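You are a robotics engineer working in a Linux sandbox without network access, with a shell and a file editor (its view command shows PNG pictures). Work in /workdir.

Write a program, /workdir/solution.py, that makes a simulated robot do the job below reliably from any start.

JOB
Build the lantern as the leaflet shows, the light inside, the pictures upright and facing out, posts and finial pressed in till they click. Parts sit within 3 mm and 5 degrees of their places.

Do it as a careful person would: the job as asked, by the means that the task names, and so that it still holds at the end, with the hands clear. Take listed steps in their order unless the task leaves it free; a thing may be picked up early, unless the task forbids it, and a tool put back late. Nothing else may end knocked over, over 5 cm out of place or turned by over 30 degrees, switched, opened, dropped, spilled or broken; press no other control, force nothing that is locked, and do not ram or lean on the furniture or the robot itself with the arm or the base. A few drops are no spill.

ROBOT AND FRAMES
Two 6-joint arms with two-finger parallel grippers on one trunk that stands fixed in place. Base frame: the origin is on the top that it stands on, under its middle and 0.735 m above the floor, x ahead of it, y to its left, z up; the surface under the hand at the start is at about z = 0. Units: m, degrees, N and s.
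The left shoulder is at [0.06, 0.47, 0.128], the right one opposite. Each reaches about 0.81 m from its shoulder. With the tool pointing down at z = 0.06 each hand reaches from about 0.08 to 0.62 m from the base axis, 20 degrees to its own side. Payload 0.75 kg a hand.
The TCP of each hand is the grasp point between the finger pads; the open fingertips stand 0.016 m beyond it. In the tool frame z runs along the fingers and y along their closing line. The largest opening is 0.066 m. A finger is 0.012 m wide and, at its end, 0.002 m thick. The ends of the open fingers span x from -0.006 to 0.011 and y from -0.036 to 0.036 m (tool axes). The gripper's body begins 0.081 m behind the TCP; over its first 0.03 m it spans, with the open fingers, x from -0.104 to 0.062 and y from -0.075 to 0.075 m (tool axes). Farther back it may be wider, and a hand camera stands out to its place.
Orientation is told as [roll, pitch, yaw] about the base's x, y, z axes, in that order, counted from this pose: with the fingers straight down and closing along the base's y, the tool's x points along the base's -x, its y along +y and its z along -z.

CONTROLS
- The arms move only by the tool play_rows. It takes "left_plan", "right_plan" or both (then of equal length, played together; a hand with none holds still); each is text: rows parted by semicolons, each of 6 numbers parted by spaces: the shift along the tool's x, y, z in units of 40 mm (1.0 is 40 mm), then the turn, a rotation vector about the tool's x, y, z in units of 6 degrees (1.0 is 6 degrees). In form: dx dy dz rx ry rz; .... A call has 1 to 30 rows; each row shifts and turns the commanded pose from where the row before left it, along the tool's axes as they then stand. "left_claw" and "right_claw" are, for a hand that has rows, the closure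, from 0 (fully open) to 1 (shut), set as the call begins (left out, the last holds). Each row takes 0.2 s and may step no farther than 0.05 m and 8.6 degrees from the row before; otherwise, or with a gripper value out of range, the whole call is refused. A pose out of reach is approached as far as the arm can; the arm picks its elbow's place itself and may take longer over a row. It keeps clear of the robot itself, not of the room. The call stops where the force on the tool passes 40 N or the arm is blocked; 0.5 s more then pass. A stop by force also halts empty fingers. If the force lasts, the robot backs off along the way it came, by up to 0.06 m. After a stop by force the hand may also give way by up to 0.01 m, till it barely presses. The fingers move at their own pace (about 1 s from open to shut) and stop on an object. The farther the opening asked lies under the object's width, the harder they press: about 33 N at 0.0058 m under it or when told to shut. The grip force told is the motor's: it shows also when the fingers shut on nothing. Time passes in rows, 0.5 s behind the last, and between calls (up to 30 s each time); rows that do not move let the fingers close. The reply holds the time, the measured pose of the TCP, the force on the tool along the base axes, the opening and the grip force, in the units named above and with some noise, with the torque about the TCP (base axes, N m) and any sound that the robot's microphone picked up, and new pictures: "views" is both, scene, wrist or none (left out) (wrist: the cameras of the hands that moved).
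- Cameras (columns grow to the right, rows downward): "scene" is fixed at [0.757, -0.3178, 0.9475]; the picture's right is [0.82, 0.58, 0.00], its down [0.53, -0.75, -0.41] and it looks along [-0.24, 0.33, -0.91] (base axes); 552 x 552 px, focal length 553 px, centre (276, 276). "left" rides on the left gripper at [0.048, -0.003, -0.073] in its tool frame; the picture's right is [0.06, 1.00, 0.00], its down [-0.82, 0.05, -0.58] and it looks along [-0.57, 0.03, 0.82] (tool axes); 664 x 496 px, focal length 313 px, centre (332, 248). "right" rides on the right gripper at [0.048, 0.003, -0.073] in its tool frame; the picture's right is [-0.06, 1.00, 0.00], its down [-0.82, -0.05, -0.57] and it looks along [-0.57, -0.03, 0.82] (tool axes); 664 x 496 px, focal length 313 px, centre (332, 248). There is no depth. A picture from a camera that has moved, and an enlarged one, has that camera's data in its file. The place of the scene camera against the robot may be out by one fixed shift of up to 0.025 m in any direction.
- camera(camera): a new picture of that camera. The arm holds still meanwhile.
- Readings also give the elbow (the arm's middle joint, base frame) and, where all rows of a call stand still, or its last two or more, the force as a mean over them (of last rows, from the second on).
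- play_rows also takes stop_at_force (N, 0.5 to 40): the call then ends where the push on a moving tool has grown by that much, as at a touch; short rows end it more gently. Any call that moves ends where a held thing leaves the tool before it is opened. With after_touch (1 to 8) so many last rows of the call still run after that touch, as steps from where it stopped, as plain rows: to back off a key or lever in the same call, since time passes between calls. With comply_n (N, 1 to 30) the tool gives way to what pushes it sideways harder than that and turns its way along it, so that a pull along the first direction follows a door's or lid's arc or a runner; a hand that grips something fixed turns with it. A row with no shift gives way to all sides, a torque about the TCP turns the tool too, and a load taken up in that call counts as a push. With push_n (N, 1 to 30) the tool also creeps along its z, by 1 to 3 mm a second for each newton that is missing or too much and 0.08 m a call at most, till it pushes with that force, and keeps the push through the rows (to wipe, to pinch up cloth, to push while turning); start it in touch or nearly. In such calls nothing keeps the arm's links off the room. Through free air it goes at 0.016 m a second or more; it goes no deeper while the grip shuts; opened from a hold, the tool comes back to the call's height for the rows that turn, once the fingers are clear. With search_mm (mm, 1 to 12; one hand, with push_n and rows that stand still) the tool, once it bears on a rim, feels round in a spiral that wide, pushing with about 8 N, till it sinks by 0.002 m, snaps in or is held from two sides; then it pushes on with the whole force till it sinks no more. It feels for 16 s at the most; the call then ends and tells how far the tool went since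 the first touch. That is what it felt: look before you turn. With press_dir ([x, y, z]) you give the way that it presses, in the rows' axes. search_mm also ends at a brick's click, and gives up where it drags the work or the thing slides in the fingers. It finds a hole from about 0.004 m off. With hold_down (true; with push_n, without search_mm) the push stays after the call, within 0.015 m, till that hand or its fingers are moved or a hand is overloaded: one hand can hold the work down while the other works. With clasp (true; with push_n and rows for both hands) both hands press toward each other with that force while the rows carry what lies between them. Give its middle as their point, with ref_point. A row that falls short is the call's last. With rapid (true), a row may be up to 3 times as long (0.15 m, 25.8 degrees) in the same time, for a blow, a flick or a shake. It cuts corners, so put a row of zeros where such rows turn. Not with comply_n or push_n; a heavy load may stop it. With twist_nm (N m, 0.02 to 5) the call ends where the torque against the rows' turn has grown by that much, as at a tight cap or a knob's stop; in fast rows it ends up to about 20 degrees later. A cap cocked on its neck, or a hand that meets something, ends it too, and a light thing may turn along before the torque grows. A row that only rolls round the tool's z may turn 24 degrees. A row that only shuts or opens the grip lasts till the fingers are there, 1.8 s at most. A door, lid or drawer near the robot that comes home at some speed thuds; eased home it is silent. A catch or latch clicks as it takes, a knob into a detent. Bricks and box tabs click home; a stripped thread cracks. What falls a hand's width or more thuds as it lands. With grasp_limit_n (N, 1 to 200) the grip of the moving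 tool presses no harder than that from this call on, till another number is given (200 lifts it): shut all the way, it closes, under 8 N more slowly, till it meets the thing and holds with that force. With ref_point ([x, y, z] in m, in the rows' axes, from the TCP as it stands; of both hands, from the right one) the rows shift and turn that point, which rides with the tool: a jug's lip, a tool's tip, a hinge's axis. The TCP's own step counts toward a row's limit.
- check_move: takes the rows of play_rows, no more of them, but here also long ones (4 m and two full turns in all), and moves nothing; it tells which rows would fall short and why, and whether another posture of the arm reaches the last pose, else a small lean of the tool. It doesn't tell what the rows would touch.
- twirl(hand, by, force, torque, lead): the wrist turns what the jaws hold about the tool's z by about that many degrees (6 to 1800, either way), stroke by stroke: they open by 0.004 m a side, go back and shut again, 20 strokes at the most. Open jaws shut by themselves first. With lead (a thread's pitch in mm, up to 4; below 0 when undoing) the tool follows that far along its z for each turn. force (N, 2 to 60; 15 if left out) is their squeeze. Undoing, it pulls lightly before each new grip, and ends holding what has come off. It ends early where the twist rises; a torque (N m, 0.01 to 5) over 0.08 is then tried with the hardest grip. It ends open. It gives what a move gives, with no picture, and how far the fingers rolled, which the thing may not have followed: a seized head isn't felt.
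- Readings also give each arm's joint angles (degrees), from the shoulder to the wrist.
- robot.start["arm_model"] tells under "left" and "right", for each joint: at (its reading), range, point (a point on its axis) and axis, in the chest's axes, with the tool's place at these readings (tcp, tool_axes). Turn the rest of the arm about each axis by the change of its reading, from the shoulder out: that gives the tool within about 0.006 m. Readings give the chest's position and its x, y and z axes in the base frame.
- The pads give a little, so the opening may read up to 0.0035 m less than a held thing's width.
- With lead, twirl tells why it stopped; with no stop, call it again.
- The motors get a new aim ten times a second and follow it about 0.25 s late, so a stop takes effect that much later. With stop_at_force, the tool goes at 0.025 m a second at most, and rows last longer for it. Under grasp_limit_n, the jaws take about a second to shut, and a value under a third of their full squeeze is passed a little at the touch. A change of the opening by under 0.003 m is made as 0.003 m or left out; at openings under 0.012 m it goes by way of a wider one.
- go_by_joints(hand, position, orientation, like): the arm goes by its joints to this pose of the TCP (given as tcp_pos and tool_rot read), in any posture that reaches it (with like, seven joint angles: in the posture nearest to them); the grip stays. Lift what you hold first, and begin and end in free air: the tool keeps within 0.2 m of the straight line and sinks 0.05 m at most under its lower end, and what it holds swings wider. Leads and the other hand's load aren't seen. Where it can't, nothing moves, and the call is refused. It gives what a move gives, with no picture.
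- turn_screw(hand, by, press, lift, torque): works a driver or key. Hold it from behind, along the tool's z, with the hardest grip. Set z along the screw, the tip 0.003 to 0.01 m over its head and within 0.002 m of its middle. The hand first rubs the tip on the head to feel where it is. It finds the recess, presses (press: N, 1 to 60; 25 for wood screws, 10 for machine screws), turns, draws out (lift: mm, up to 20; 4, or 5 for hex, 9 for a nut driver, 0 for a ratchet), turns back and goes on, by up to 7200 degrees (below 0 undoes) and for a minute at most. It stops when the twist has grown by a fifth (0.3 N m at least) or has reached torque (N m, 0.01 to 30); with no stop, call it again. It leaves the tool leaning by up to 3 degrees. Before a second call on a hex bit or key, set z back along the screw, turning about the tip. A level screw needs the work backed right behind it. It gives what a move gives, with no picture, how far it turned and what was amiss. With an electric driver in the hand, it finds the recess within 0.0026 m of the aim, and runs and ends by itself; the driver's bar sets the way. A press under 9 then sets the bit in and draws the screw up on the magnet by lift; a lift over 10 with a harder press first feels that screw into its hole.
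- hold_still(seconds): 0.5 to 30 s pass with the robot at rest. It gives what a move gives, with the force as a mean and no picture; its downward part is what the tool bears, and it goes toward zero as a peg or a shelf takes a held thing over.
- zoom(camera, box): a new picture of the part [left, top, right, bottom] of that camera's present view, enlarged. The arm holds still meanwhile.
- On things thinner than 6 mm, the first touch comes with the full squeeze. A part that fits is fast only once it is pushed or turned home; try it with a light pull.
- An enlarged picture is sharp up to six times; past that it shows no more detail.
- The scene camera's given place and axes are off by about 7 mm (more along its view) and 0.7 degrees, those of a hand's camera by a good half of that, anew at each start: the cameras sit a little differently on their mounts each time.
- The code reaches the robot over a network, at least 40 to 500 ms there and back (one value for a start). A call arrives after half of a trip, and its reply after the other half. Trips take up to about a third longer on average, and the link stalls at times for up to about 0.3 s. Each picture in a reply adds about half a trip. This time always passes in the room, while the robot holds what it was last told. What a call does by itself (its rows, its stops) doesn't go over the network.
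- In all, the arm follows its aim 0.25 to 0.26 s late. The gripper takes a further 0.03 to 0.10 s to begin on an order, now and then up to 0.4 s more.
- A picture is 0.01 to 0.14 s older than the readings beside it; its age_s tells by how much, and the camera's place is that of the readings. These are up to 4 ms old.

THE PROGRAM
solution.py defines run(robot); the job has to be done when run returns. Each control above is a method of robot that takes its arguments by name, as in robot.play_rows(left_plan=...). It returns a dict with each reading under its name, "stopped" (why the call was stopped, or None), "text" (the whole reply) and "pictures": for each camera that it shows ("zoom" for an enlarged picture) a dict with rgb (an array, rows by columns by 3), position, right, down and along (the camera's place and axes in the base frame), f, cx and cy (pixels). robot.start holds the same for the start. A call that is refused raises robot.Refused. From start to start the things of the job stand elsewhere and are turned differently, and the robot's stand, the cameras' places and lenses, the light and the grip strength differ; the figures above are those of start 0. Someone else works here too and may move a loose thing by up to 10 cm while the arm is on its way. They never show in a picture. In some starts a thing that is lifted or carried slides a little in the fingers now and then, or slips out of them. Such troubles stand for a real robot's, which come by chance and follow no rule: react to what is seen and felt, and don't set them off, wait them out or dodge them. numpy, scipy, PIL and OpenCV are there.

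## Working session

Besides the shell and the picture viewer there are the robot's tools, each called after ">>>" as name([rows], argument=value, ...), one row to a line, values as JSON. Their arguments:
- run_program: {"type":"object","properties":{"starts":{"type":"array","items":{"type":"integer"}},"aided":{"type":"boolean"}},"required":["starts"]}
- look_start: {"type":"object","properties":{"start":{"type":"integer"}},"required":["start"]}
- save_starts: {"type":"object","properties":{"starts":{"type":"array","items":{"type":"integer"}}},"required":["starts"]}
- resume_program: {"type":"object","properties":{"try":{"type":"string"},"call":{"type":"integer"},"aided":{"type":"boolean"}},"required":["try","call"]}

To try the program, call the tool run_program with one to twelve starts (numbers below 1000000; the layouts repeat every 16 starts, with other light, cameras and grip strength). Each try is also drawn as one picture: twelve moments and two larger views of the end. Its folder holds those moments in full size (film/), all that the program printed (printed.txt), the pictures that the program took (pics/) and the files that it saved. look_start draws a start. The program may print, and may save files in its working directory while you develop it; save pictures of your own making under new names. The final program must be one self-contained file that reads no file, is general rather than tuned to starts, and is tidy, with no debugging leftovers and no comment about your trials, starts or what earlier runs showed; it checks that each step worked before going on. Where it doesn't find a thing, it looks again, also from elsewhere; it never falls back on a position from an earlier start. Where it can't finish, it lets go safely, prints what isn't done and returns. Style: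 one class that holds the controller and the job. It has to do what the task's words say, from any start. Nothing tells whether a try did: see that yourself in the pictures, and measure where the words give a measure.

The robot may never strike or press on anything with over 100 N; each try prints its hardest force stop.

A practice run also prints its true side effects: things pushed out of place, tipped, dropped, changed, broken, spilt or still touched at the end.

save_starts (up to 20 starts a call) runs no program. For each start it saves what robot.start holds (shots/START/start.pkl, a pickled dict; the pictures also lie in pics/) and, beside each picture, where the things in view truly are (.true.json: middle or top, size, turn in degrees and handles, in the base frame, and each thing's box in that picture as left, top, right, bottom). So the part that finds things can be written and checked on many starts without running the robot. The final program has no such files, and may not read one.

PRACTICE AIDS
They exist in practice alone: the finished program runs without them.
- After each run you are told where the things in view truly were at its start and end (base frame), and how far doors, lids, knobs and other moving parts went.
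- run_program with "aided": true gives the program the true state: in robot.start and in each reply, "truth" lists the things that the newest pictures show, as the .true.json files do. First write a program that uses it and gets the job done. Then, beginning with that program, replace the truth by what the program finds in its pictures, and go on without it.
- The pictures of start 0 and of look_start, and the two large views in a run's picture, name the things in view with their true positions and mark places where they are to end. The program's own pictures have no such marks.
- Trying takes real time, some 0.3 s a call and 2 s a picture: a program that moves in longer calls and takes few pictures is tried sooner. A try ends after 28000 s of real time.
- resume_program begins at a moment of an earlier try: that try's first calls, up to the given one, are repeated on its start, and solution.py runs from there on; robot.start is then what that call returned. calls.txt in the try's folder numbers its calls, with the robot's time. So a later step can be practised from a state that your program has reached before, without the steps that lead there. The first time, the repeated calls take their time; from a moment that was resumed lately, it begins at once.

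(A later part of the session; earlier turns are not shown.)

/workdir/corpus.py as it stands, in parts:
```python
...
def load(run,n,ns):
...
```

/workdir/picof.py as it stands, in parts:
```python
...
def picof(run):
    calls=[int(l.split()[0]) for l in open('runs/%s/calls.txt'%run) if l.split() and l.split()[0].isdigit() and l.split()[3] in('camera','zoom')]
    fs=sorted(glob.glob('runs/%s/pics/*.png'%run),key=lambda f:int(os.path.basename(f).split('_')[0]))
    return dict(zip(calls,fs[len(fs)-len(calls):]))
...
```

```bash
cd /workdir && cmp solution.py solution_040.py && echo same; cat sides.py; cat picof.py; python3 sides.py v/sides.png 040_; for s in 200 205 209 211; do echo == $s; grep -n -i "stop\|left the tool\|thud" runs/040_start$s/calls.txt | cut -c1-220 | head; done; head -5 runs/040_start209/calls.txt | cut -c1-250; ls runs/040_start209 runs/040_start209/film
```

```text
same
# sides.py out RUNPREFIX : for each run, the late hand-camera pictures that best show the lantern's side panels
import sys,glob,os,json,numpy as np,cv2
out,pre=sys.argv[1],sys.argv[2]; rows=[]
runs=sorted(glob.glob('runs/%s*'%pre))
if len(sys.argv)>3: runs=runs[int(sys.argv[3]):int(sys.argv[4])]
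for r in runs:
    fs=sorted(glob.glob(r+'/pics/*.json'),key=lambda f:int(os.path.basename(f).split('_')[0]))
    fs=[f for f in fs if 'true' not in f]
    last=json.load(open(fs[-1]))
    # the lantern: where the last scene zoom looks
    p=np.array(last['position']); d=np.array(last['along'])+np.array(last['right'])*(276-last['cx'])/last['f']+np.array(last['down'])*(276-last['cy'])/last['f']
    c=p+d*(0.157-p[2])/d[2]; c[2]=0.07
    best={}
    for f in fs[-95:]:
        j=json.load(open(f)); e=np.array(j['position'])
        if e[2]>0.6: continue
        v=c-e; z=v@j['along']
        if z<0.08: continue
        u=j['cx']+j['f']*(v@j['right'])/z; w=j['cy']+j['f']*(v@j['down'])/z; s=j['f']/z
        if not(40<u<624 and 30<w<(466 if 'zoom' in f else 260)): continue
        el=np.arcsin(-v[2]/np.linalg.norm(v)); side=int(np.round(np.arctan2(-v[1],-v[0])/(np.pi/2)))%4
        sc=np.cos(el)**3*min(s,2500)
        if sc>best.get(side,(0,))[0]: best[side]=(sc,f,u,w,s,j)
    tiles=[]
    for side in sorted(best,key=lambda k:-best[k][0])[:3]:
        sc,f,u,w,s,j=best[side]; im=cv2.imread(f[:-5]+'.png')
        up=np.array([j['right'][2],j['down'][2]]); ang=np.degrees(np.arctan2(up[0],-up[1]))
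        M=cv2.getRotationMatrix2D((u,w),ang,220/(0.19*s)); M[:,2]+=(110-u,125-w)
        t=cv2.warpAffine(im,M,(220,220)); cv2.putText(t,'%s %s'%(r.split('start')[1],'+x +y -x -y'.split()[side]),(3,14),0,.45,(0,255,255),1); tiles.append(t)
    rows.append(np.hstack(tiles+[np.zeros((220,220,3),np.uint8)]*(3-len(tiles))))
rows+=[np.zeros_like(rows[0])]*(len(rows)%2)
cv2.imwrite(out,np.vstack([np.hstack(rows[k:k+2]) for k in range(0,len(rows),2)]))
import sys,glob,os
def picof(run):
    calls=[int(l.split()[0]) for l in open('runs/%s/calls.txt'%run) if l.split() and l.split()[0].isdigit() and l.split()[3] in('camera','zoom')]
    fs=sorted(glob.glob('runs/%s/pics/*.png'%run),key=lambda f:int(os.path.basename(f).split('_')[0]))
    return dict(zip(calls,fs[len(fs)-len(calls):]))
if __name__=='__main__':
    d=picof(sys.argv[1]); print(*[d[int(c)] for c in sys.argv[2:]])
== 200
== 205
== 209
== 211
1 1.0 s go_by_joints
2 4.8 s play_rows
3 5.8 s play_rows
4 6.2 s camera
5 7.7 s go_by_joints
runs/040_start209:
calls.txt
film
film.png
pics
printed.txt
solution.py

runs/040_start209/film:
00_0s.png
01_41s.png
02_94s.png
03_129s.png
04_202s.png
05_291s.png
06_408s.png
07_565s.png
08_782s.png
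09_916s.png
10_1076s.png
11_1219s.png
```

View /workdir/v/sides.png

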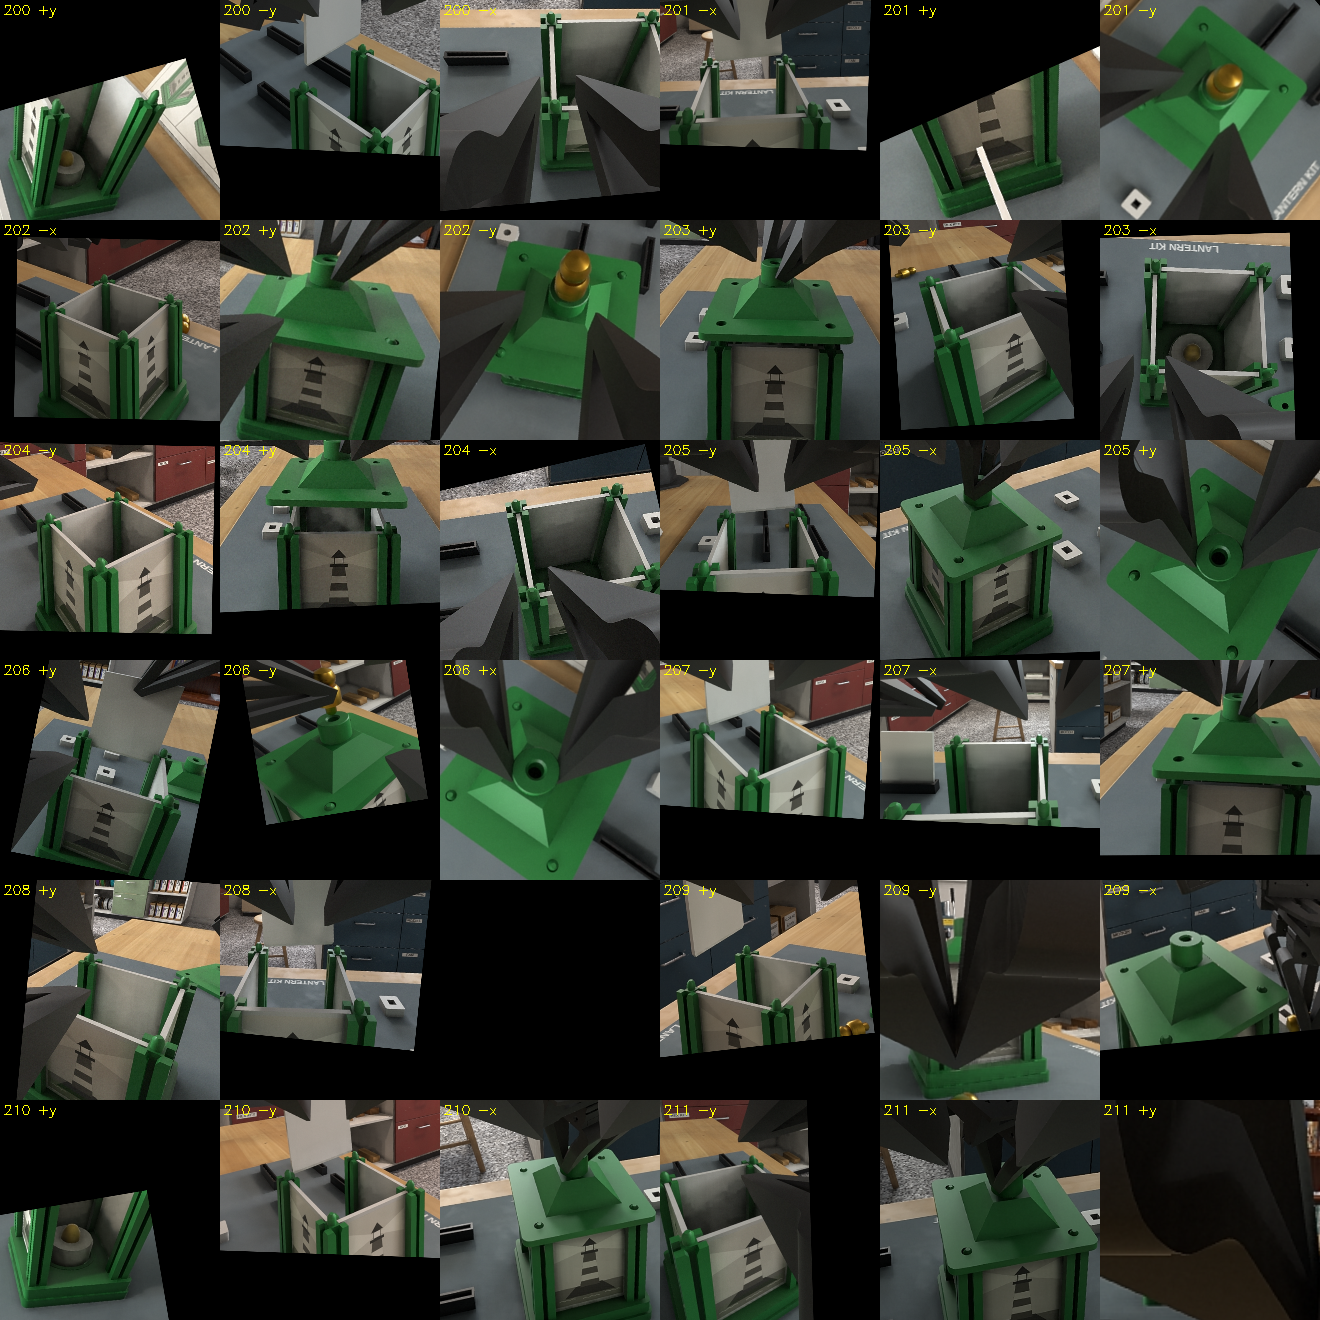

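View /workdir/runs/040_start209/film.png

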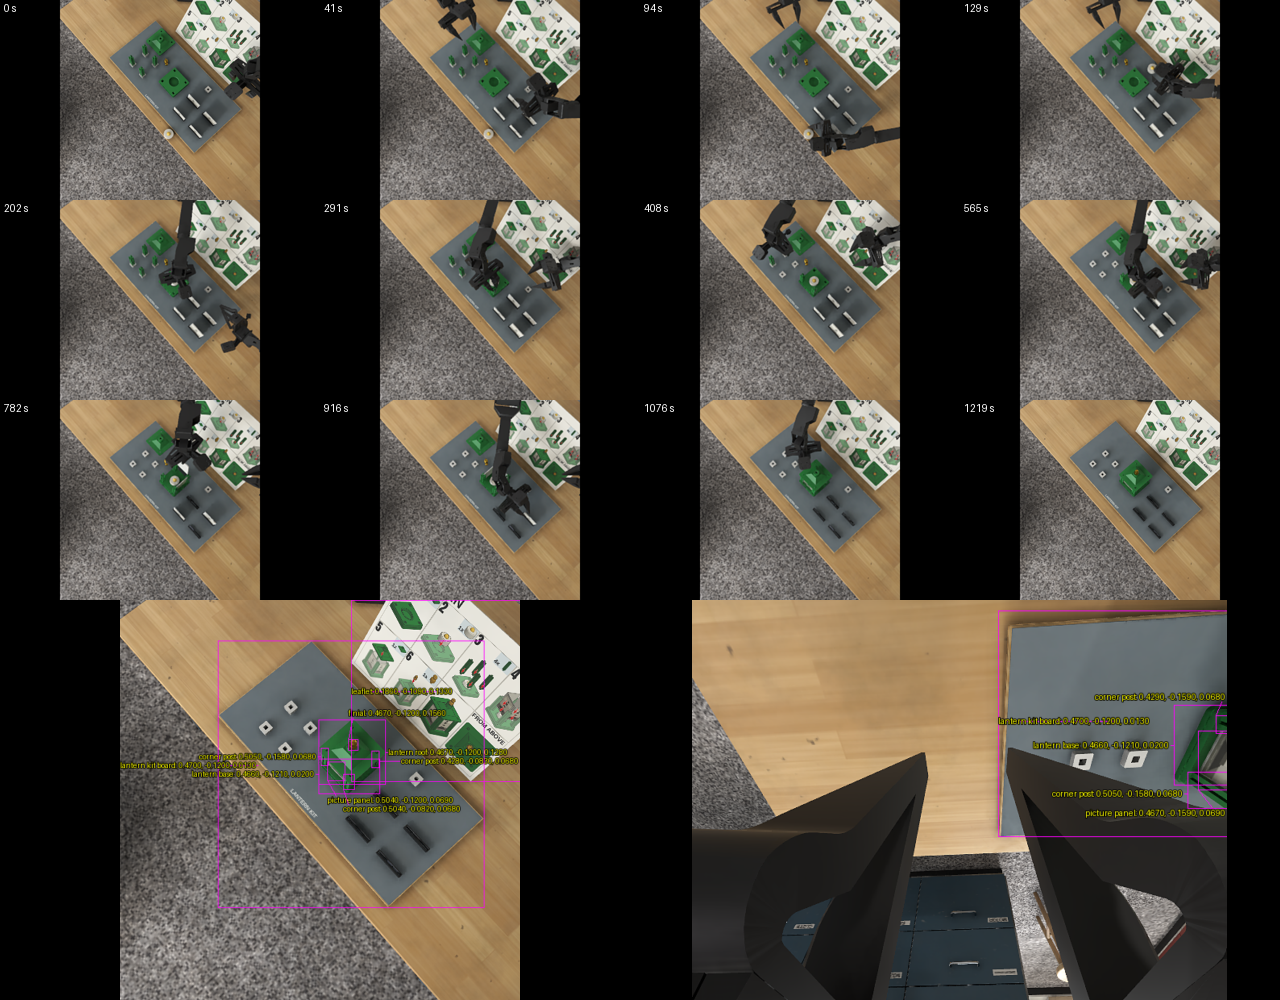

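View /workdir/runs/040_start211/film.png

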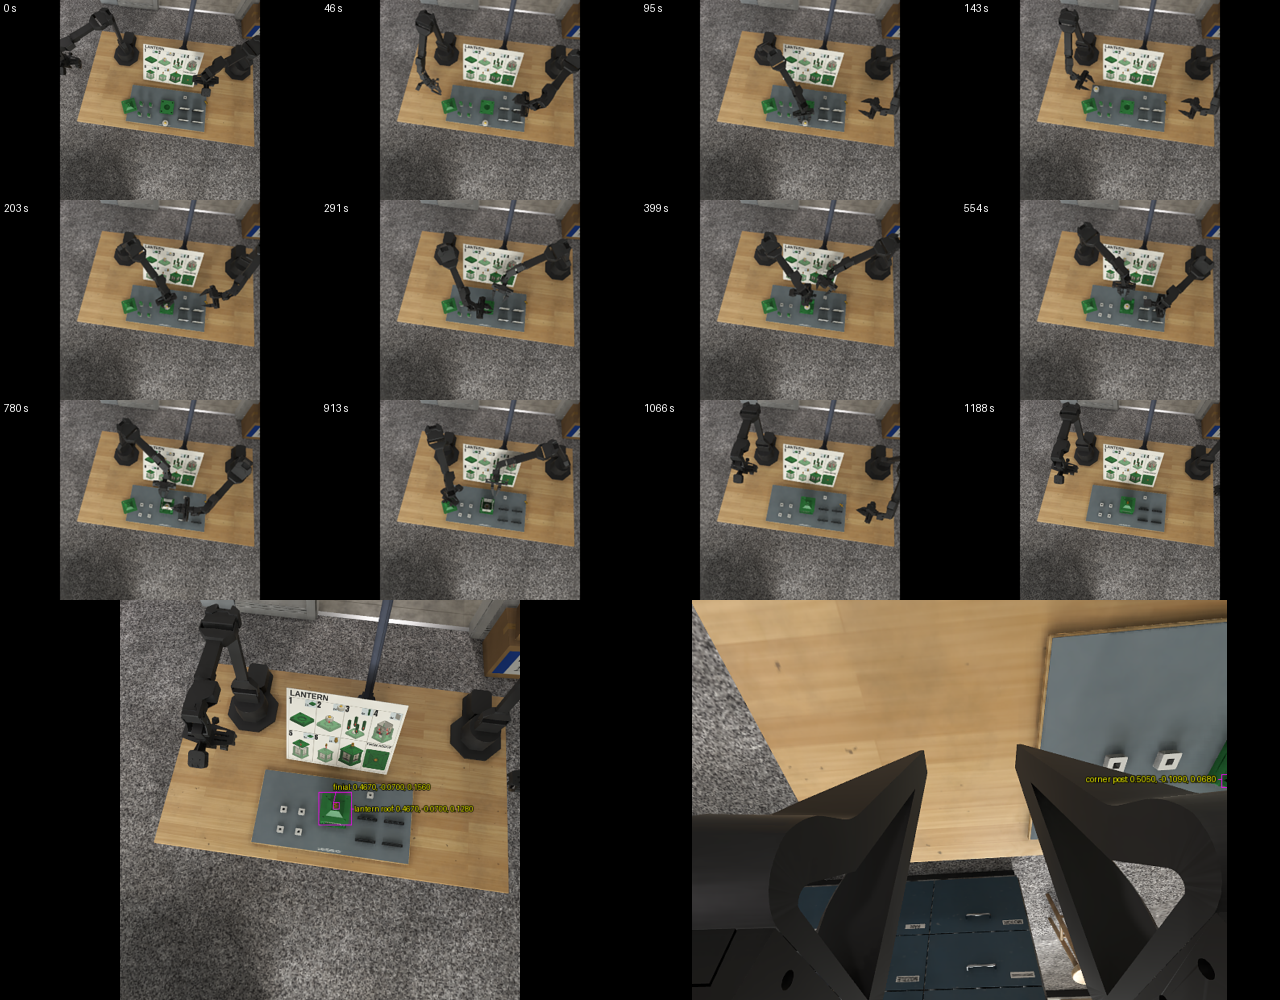

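```bash
cd /workdir && for s in 200 205 209 211; do echo == $s; grep go_by_joints runs/040_start$s/calls.txt | tr '\n' ';'; echo; done
cat > chk.py <<'P'
import glob,json,os,numpy as np,cv2
from picof import picof
# slips: pictures just before and after the stop
rows=[]
for s in (209,211):
    run='040_start%d'%s; d=picof(run)
    stop=[int(l.split()[0]) for l in open('runs/%s/calls.txt'%run) if 'go_by_joints' in l][2]
    before=[c for c in d if c<stop][-2:]; after=[c for c in d if c>stop][:4]
    t=[]
    for c in before+after:
        im=cv2.resize(cv2.imread(d[c]),(250,220)); cv2.putText(im,'%d c%d (stop %d)'%(s,c,stop),(3,14),0,.45,(0,255,255),1); t.append(im)
    rows.append(np.hstack(t))
cv2.imwrite('v/slips.png',np.vstack(rows))
# scene close-ups of the open lantern, latest first, least covered by an arm
tiles=[]
for r in sorted(glob.glob('runs/040_start*')):
    fs=sorted(glob.glob(r+'/pics/*.json'),key=lambda f:int(os.path.basename(f).split('_')[0]))
    fs=[f for f in fs if 'true' not in f]
    last=json.load(open(fs[-1])); p=np.array(last['position'])
    d=np.array(last['along'])+np.array(last['right'])*(276-last['cx'])/last['f']+np.array(last['down'])*(276-last['cy'])/last['f']
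    c=p+d*(0.157-p[2])/d[2]; c[2]=0.05
    cand=[]
    for k,f in enumerate(fs):
        if k<0.4*len(fs): continue
        j=json.load(open(f)); e=np.array(j['position']); v=c-e; z=v@j['along']
        if z<0.08: continue
        u=j['cx']+j['f']*(v@j['right'])/z; w=j['cy']+j['f']*(v@j['down'])/z; s=j['f']/z
        im=cv2.imread(f[:-5]+'.png'); h,wd=im.shape[:2]
        if not(0.04*s<u<wd-0.04*s and 0.04*s<w<h-0.04*s) or s<1000: continue
        M=cv2.getRotationMatrix2D((u,w),0,300/(0.17*s)); M[:,2]+=(150-u,150-w)
        t=cv2.warpAffine(im,M,(300,300)); m=t[130:170,130:170].astype(float); b,g,rr=m[...,0],m[...,1],m[...,2]
        gold=((rr-b)/(rr+12)>0.35)&(rr>g)&(rr>50); green=(g>rr*1.2)&(g>b*1.1)
        if k<len(fs)-40 and green.mean()<0.15: cand.append((min(gold.sum(),150)+k*0.05,k,len(fs),t))
    _,k,n,t=max(cand,key=lambda x:x[0]); cv2.putText(t,'%s pic %d/%d'%(r[-3:],k,n),(3,14),0,.5,(0,255,255),1); tiles.append(t)
cv2.imwrite('v/pucks.png',np.vstack([np.hstack(tiles[k:k+4]) for k in range(0,12,4)]))
P
python3 chk.py
```

```text
== 200
1 1.2 s go_by_joints;5 8.8 s go_by_joints;614 1222.3 s go_by_joints;
== 205
1 0.9 s go_by_joints;5 6.7 s go_by_joints;619 925.6 s go_by_joints;
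== 209
1 1.0 s go_by_joints;5 7.7 s go_by_joints;625 1070.5 s go_by_joints;
== 211
1 1.0 s go_by_joints;5 7.6 s go_by_joints;592 1013.6 s go_by_joints;
```

View /workdir/v/slips.png

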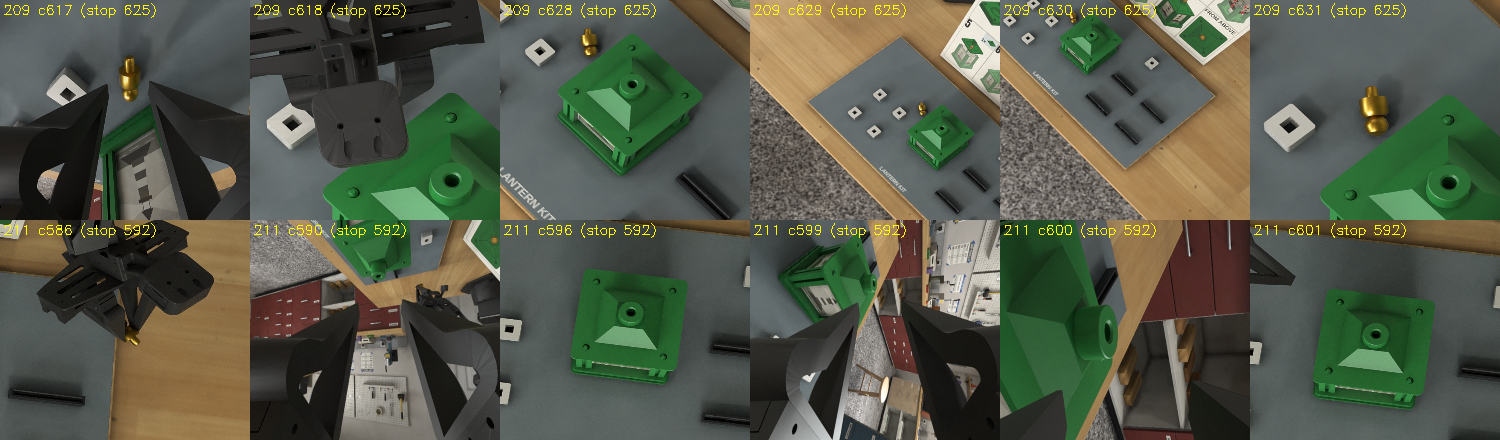

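View /workdir/v/pucks.png

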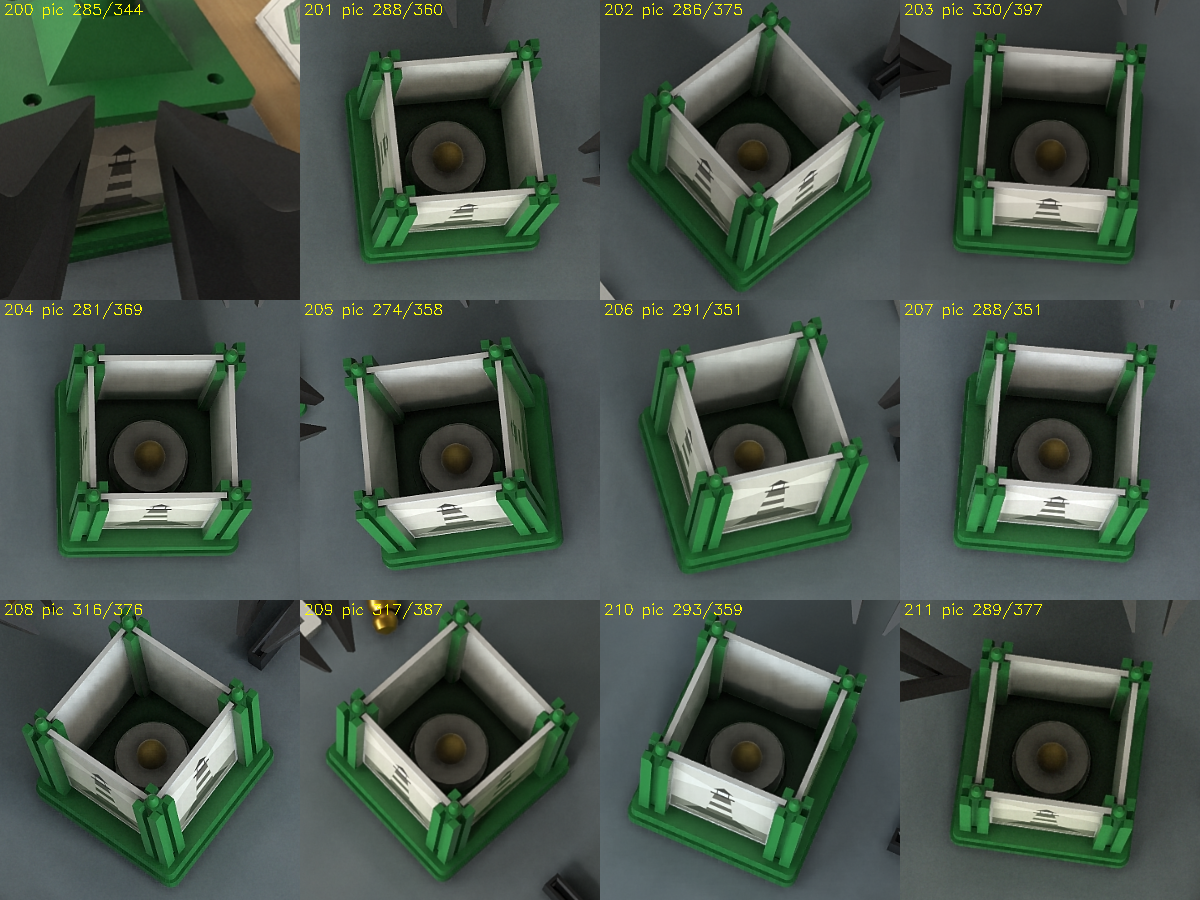

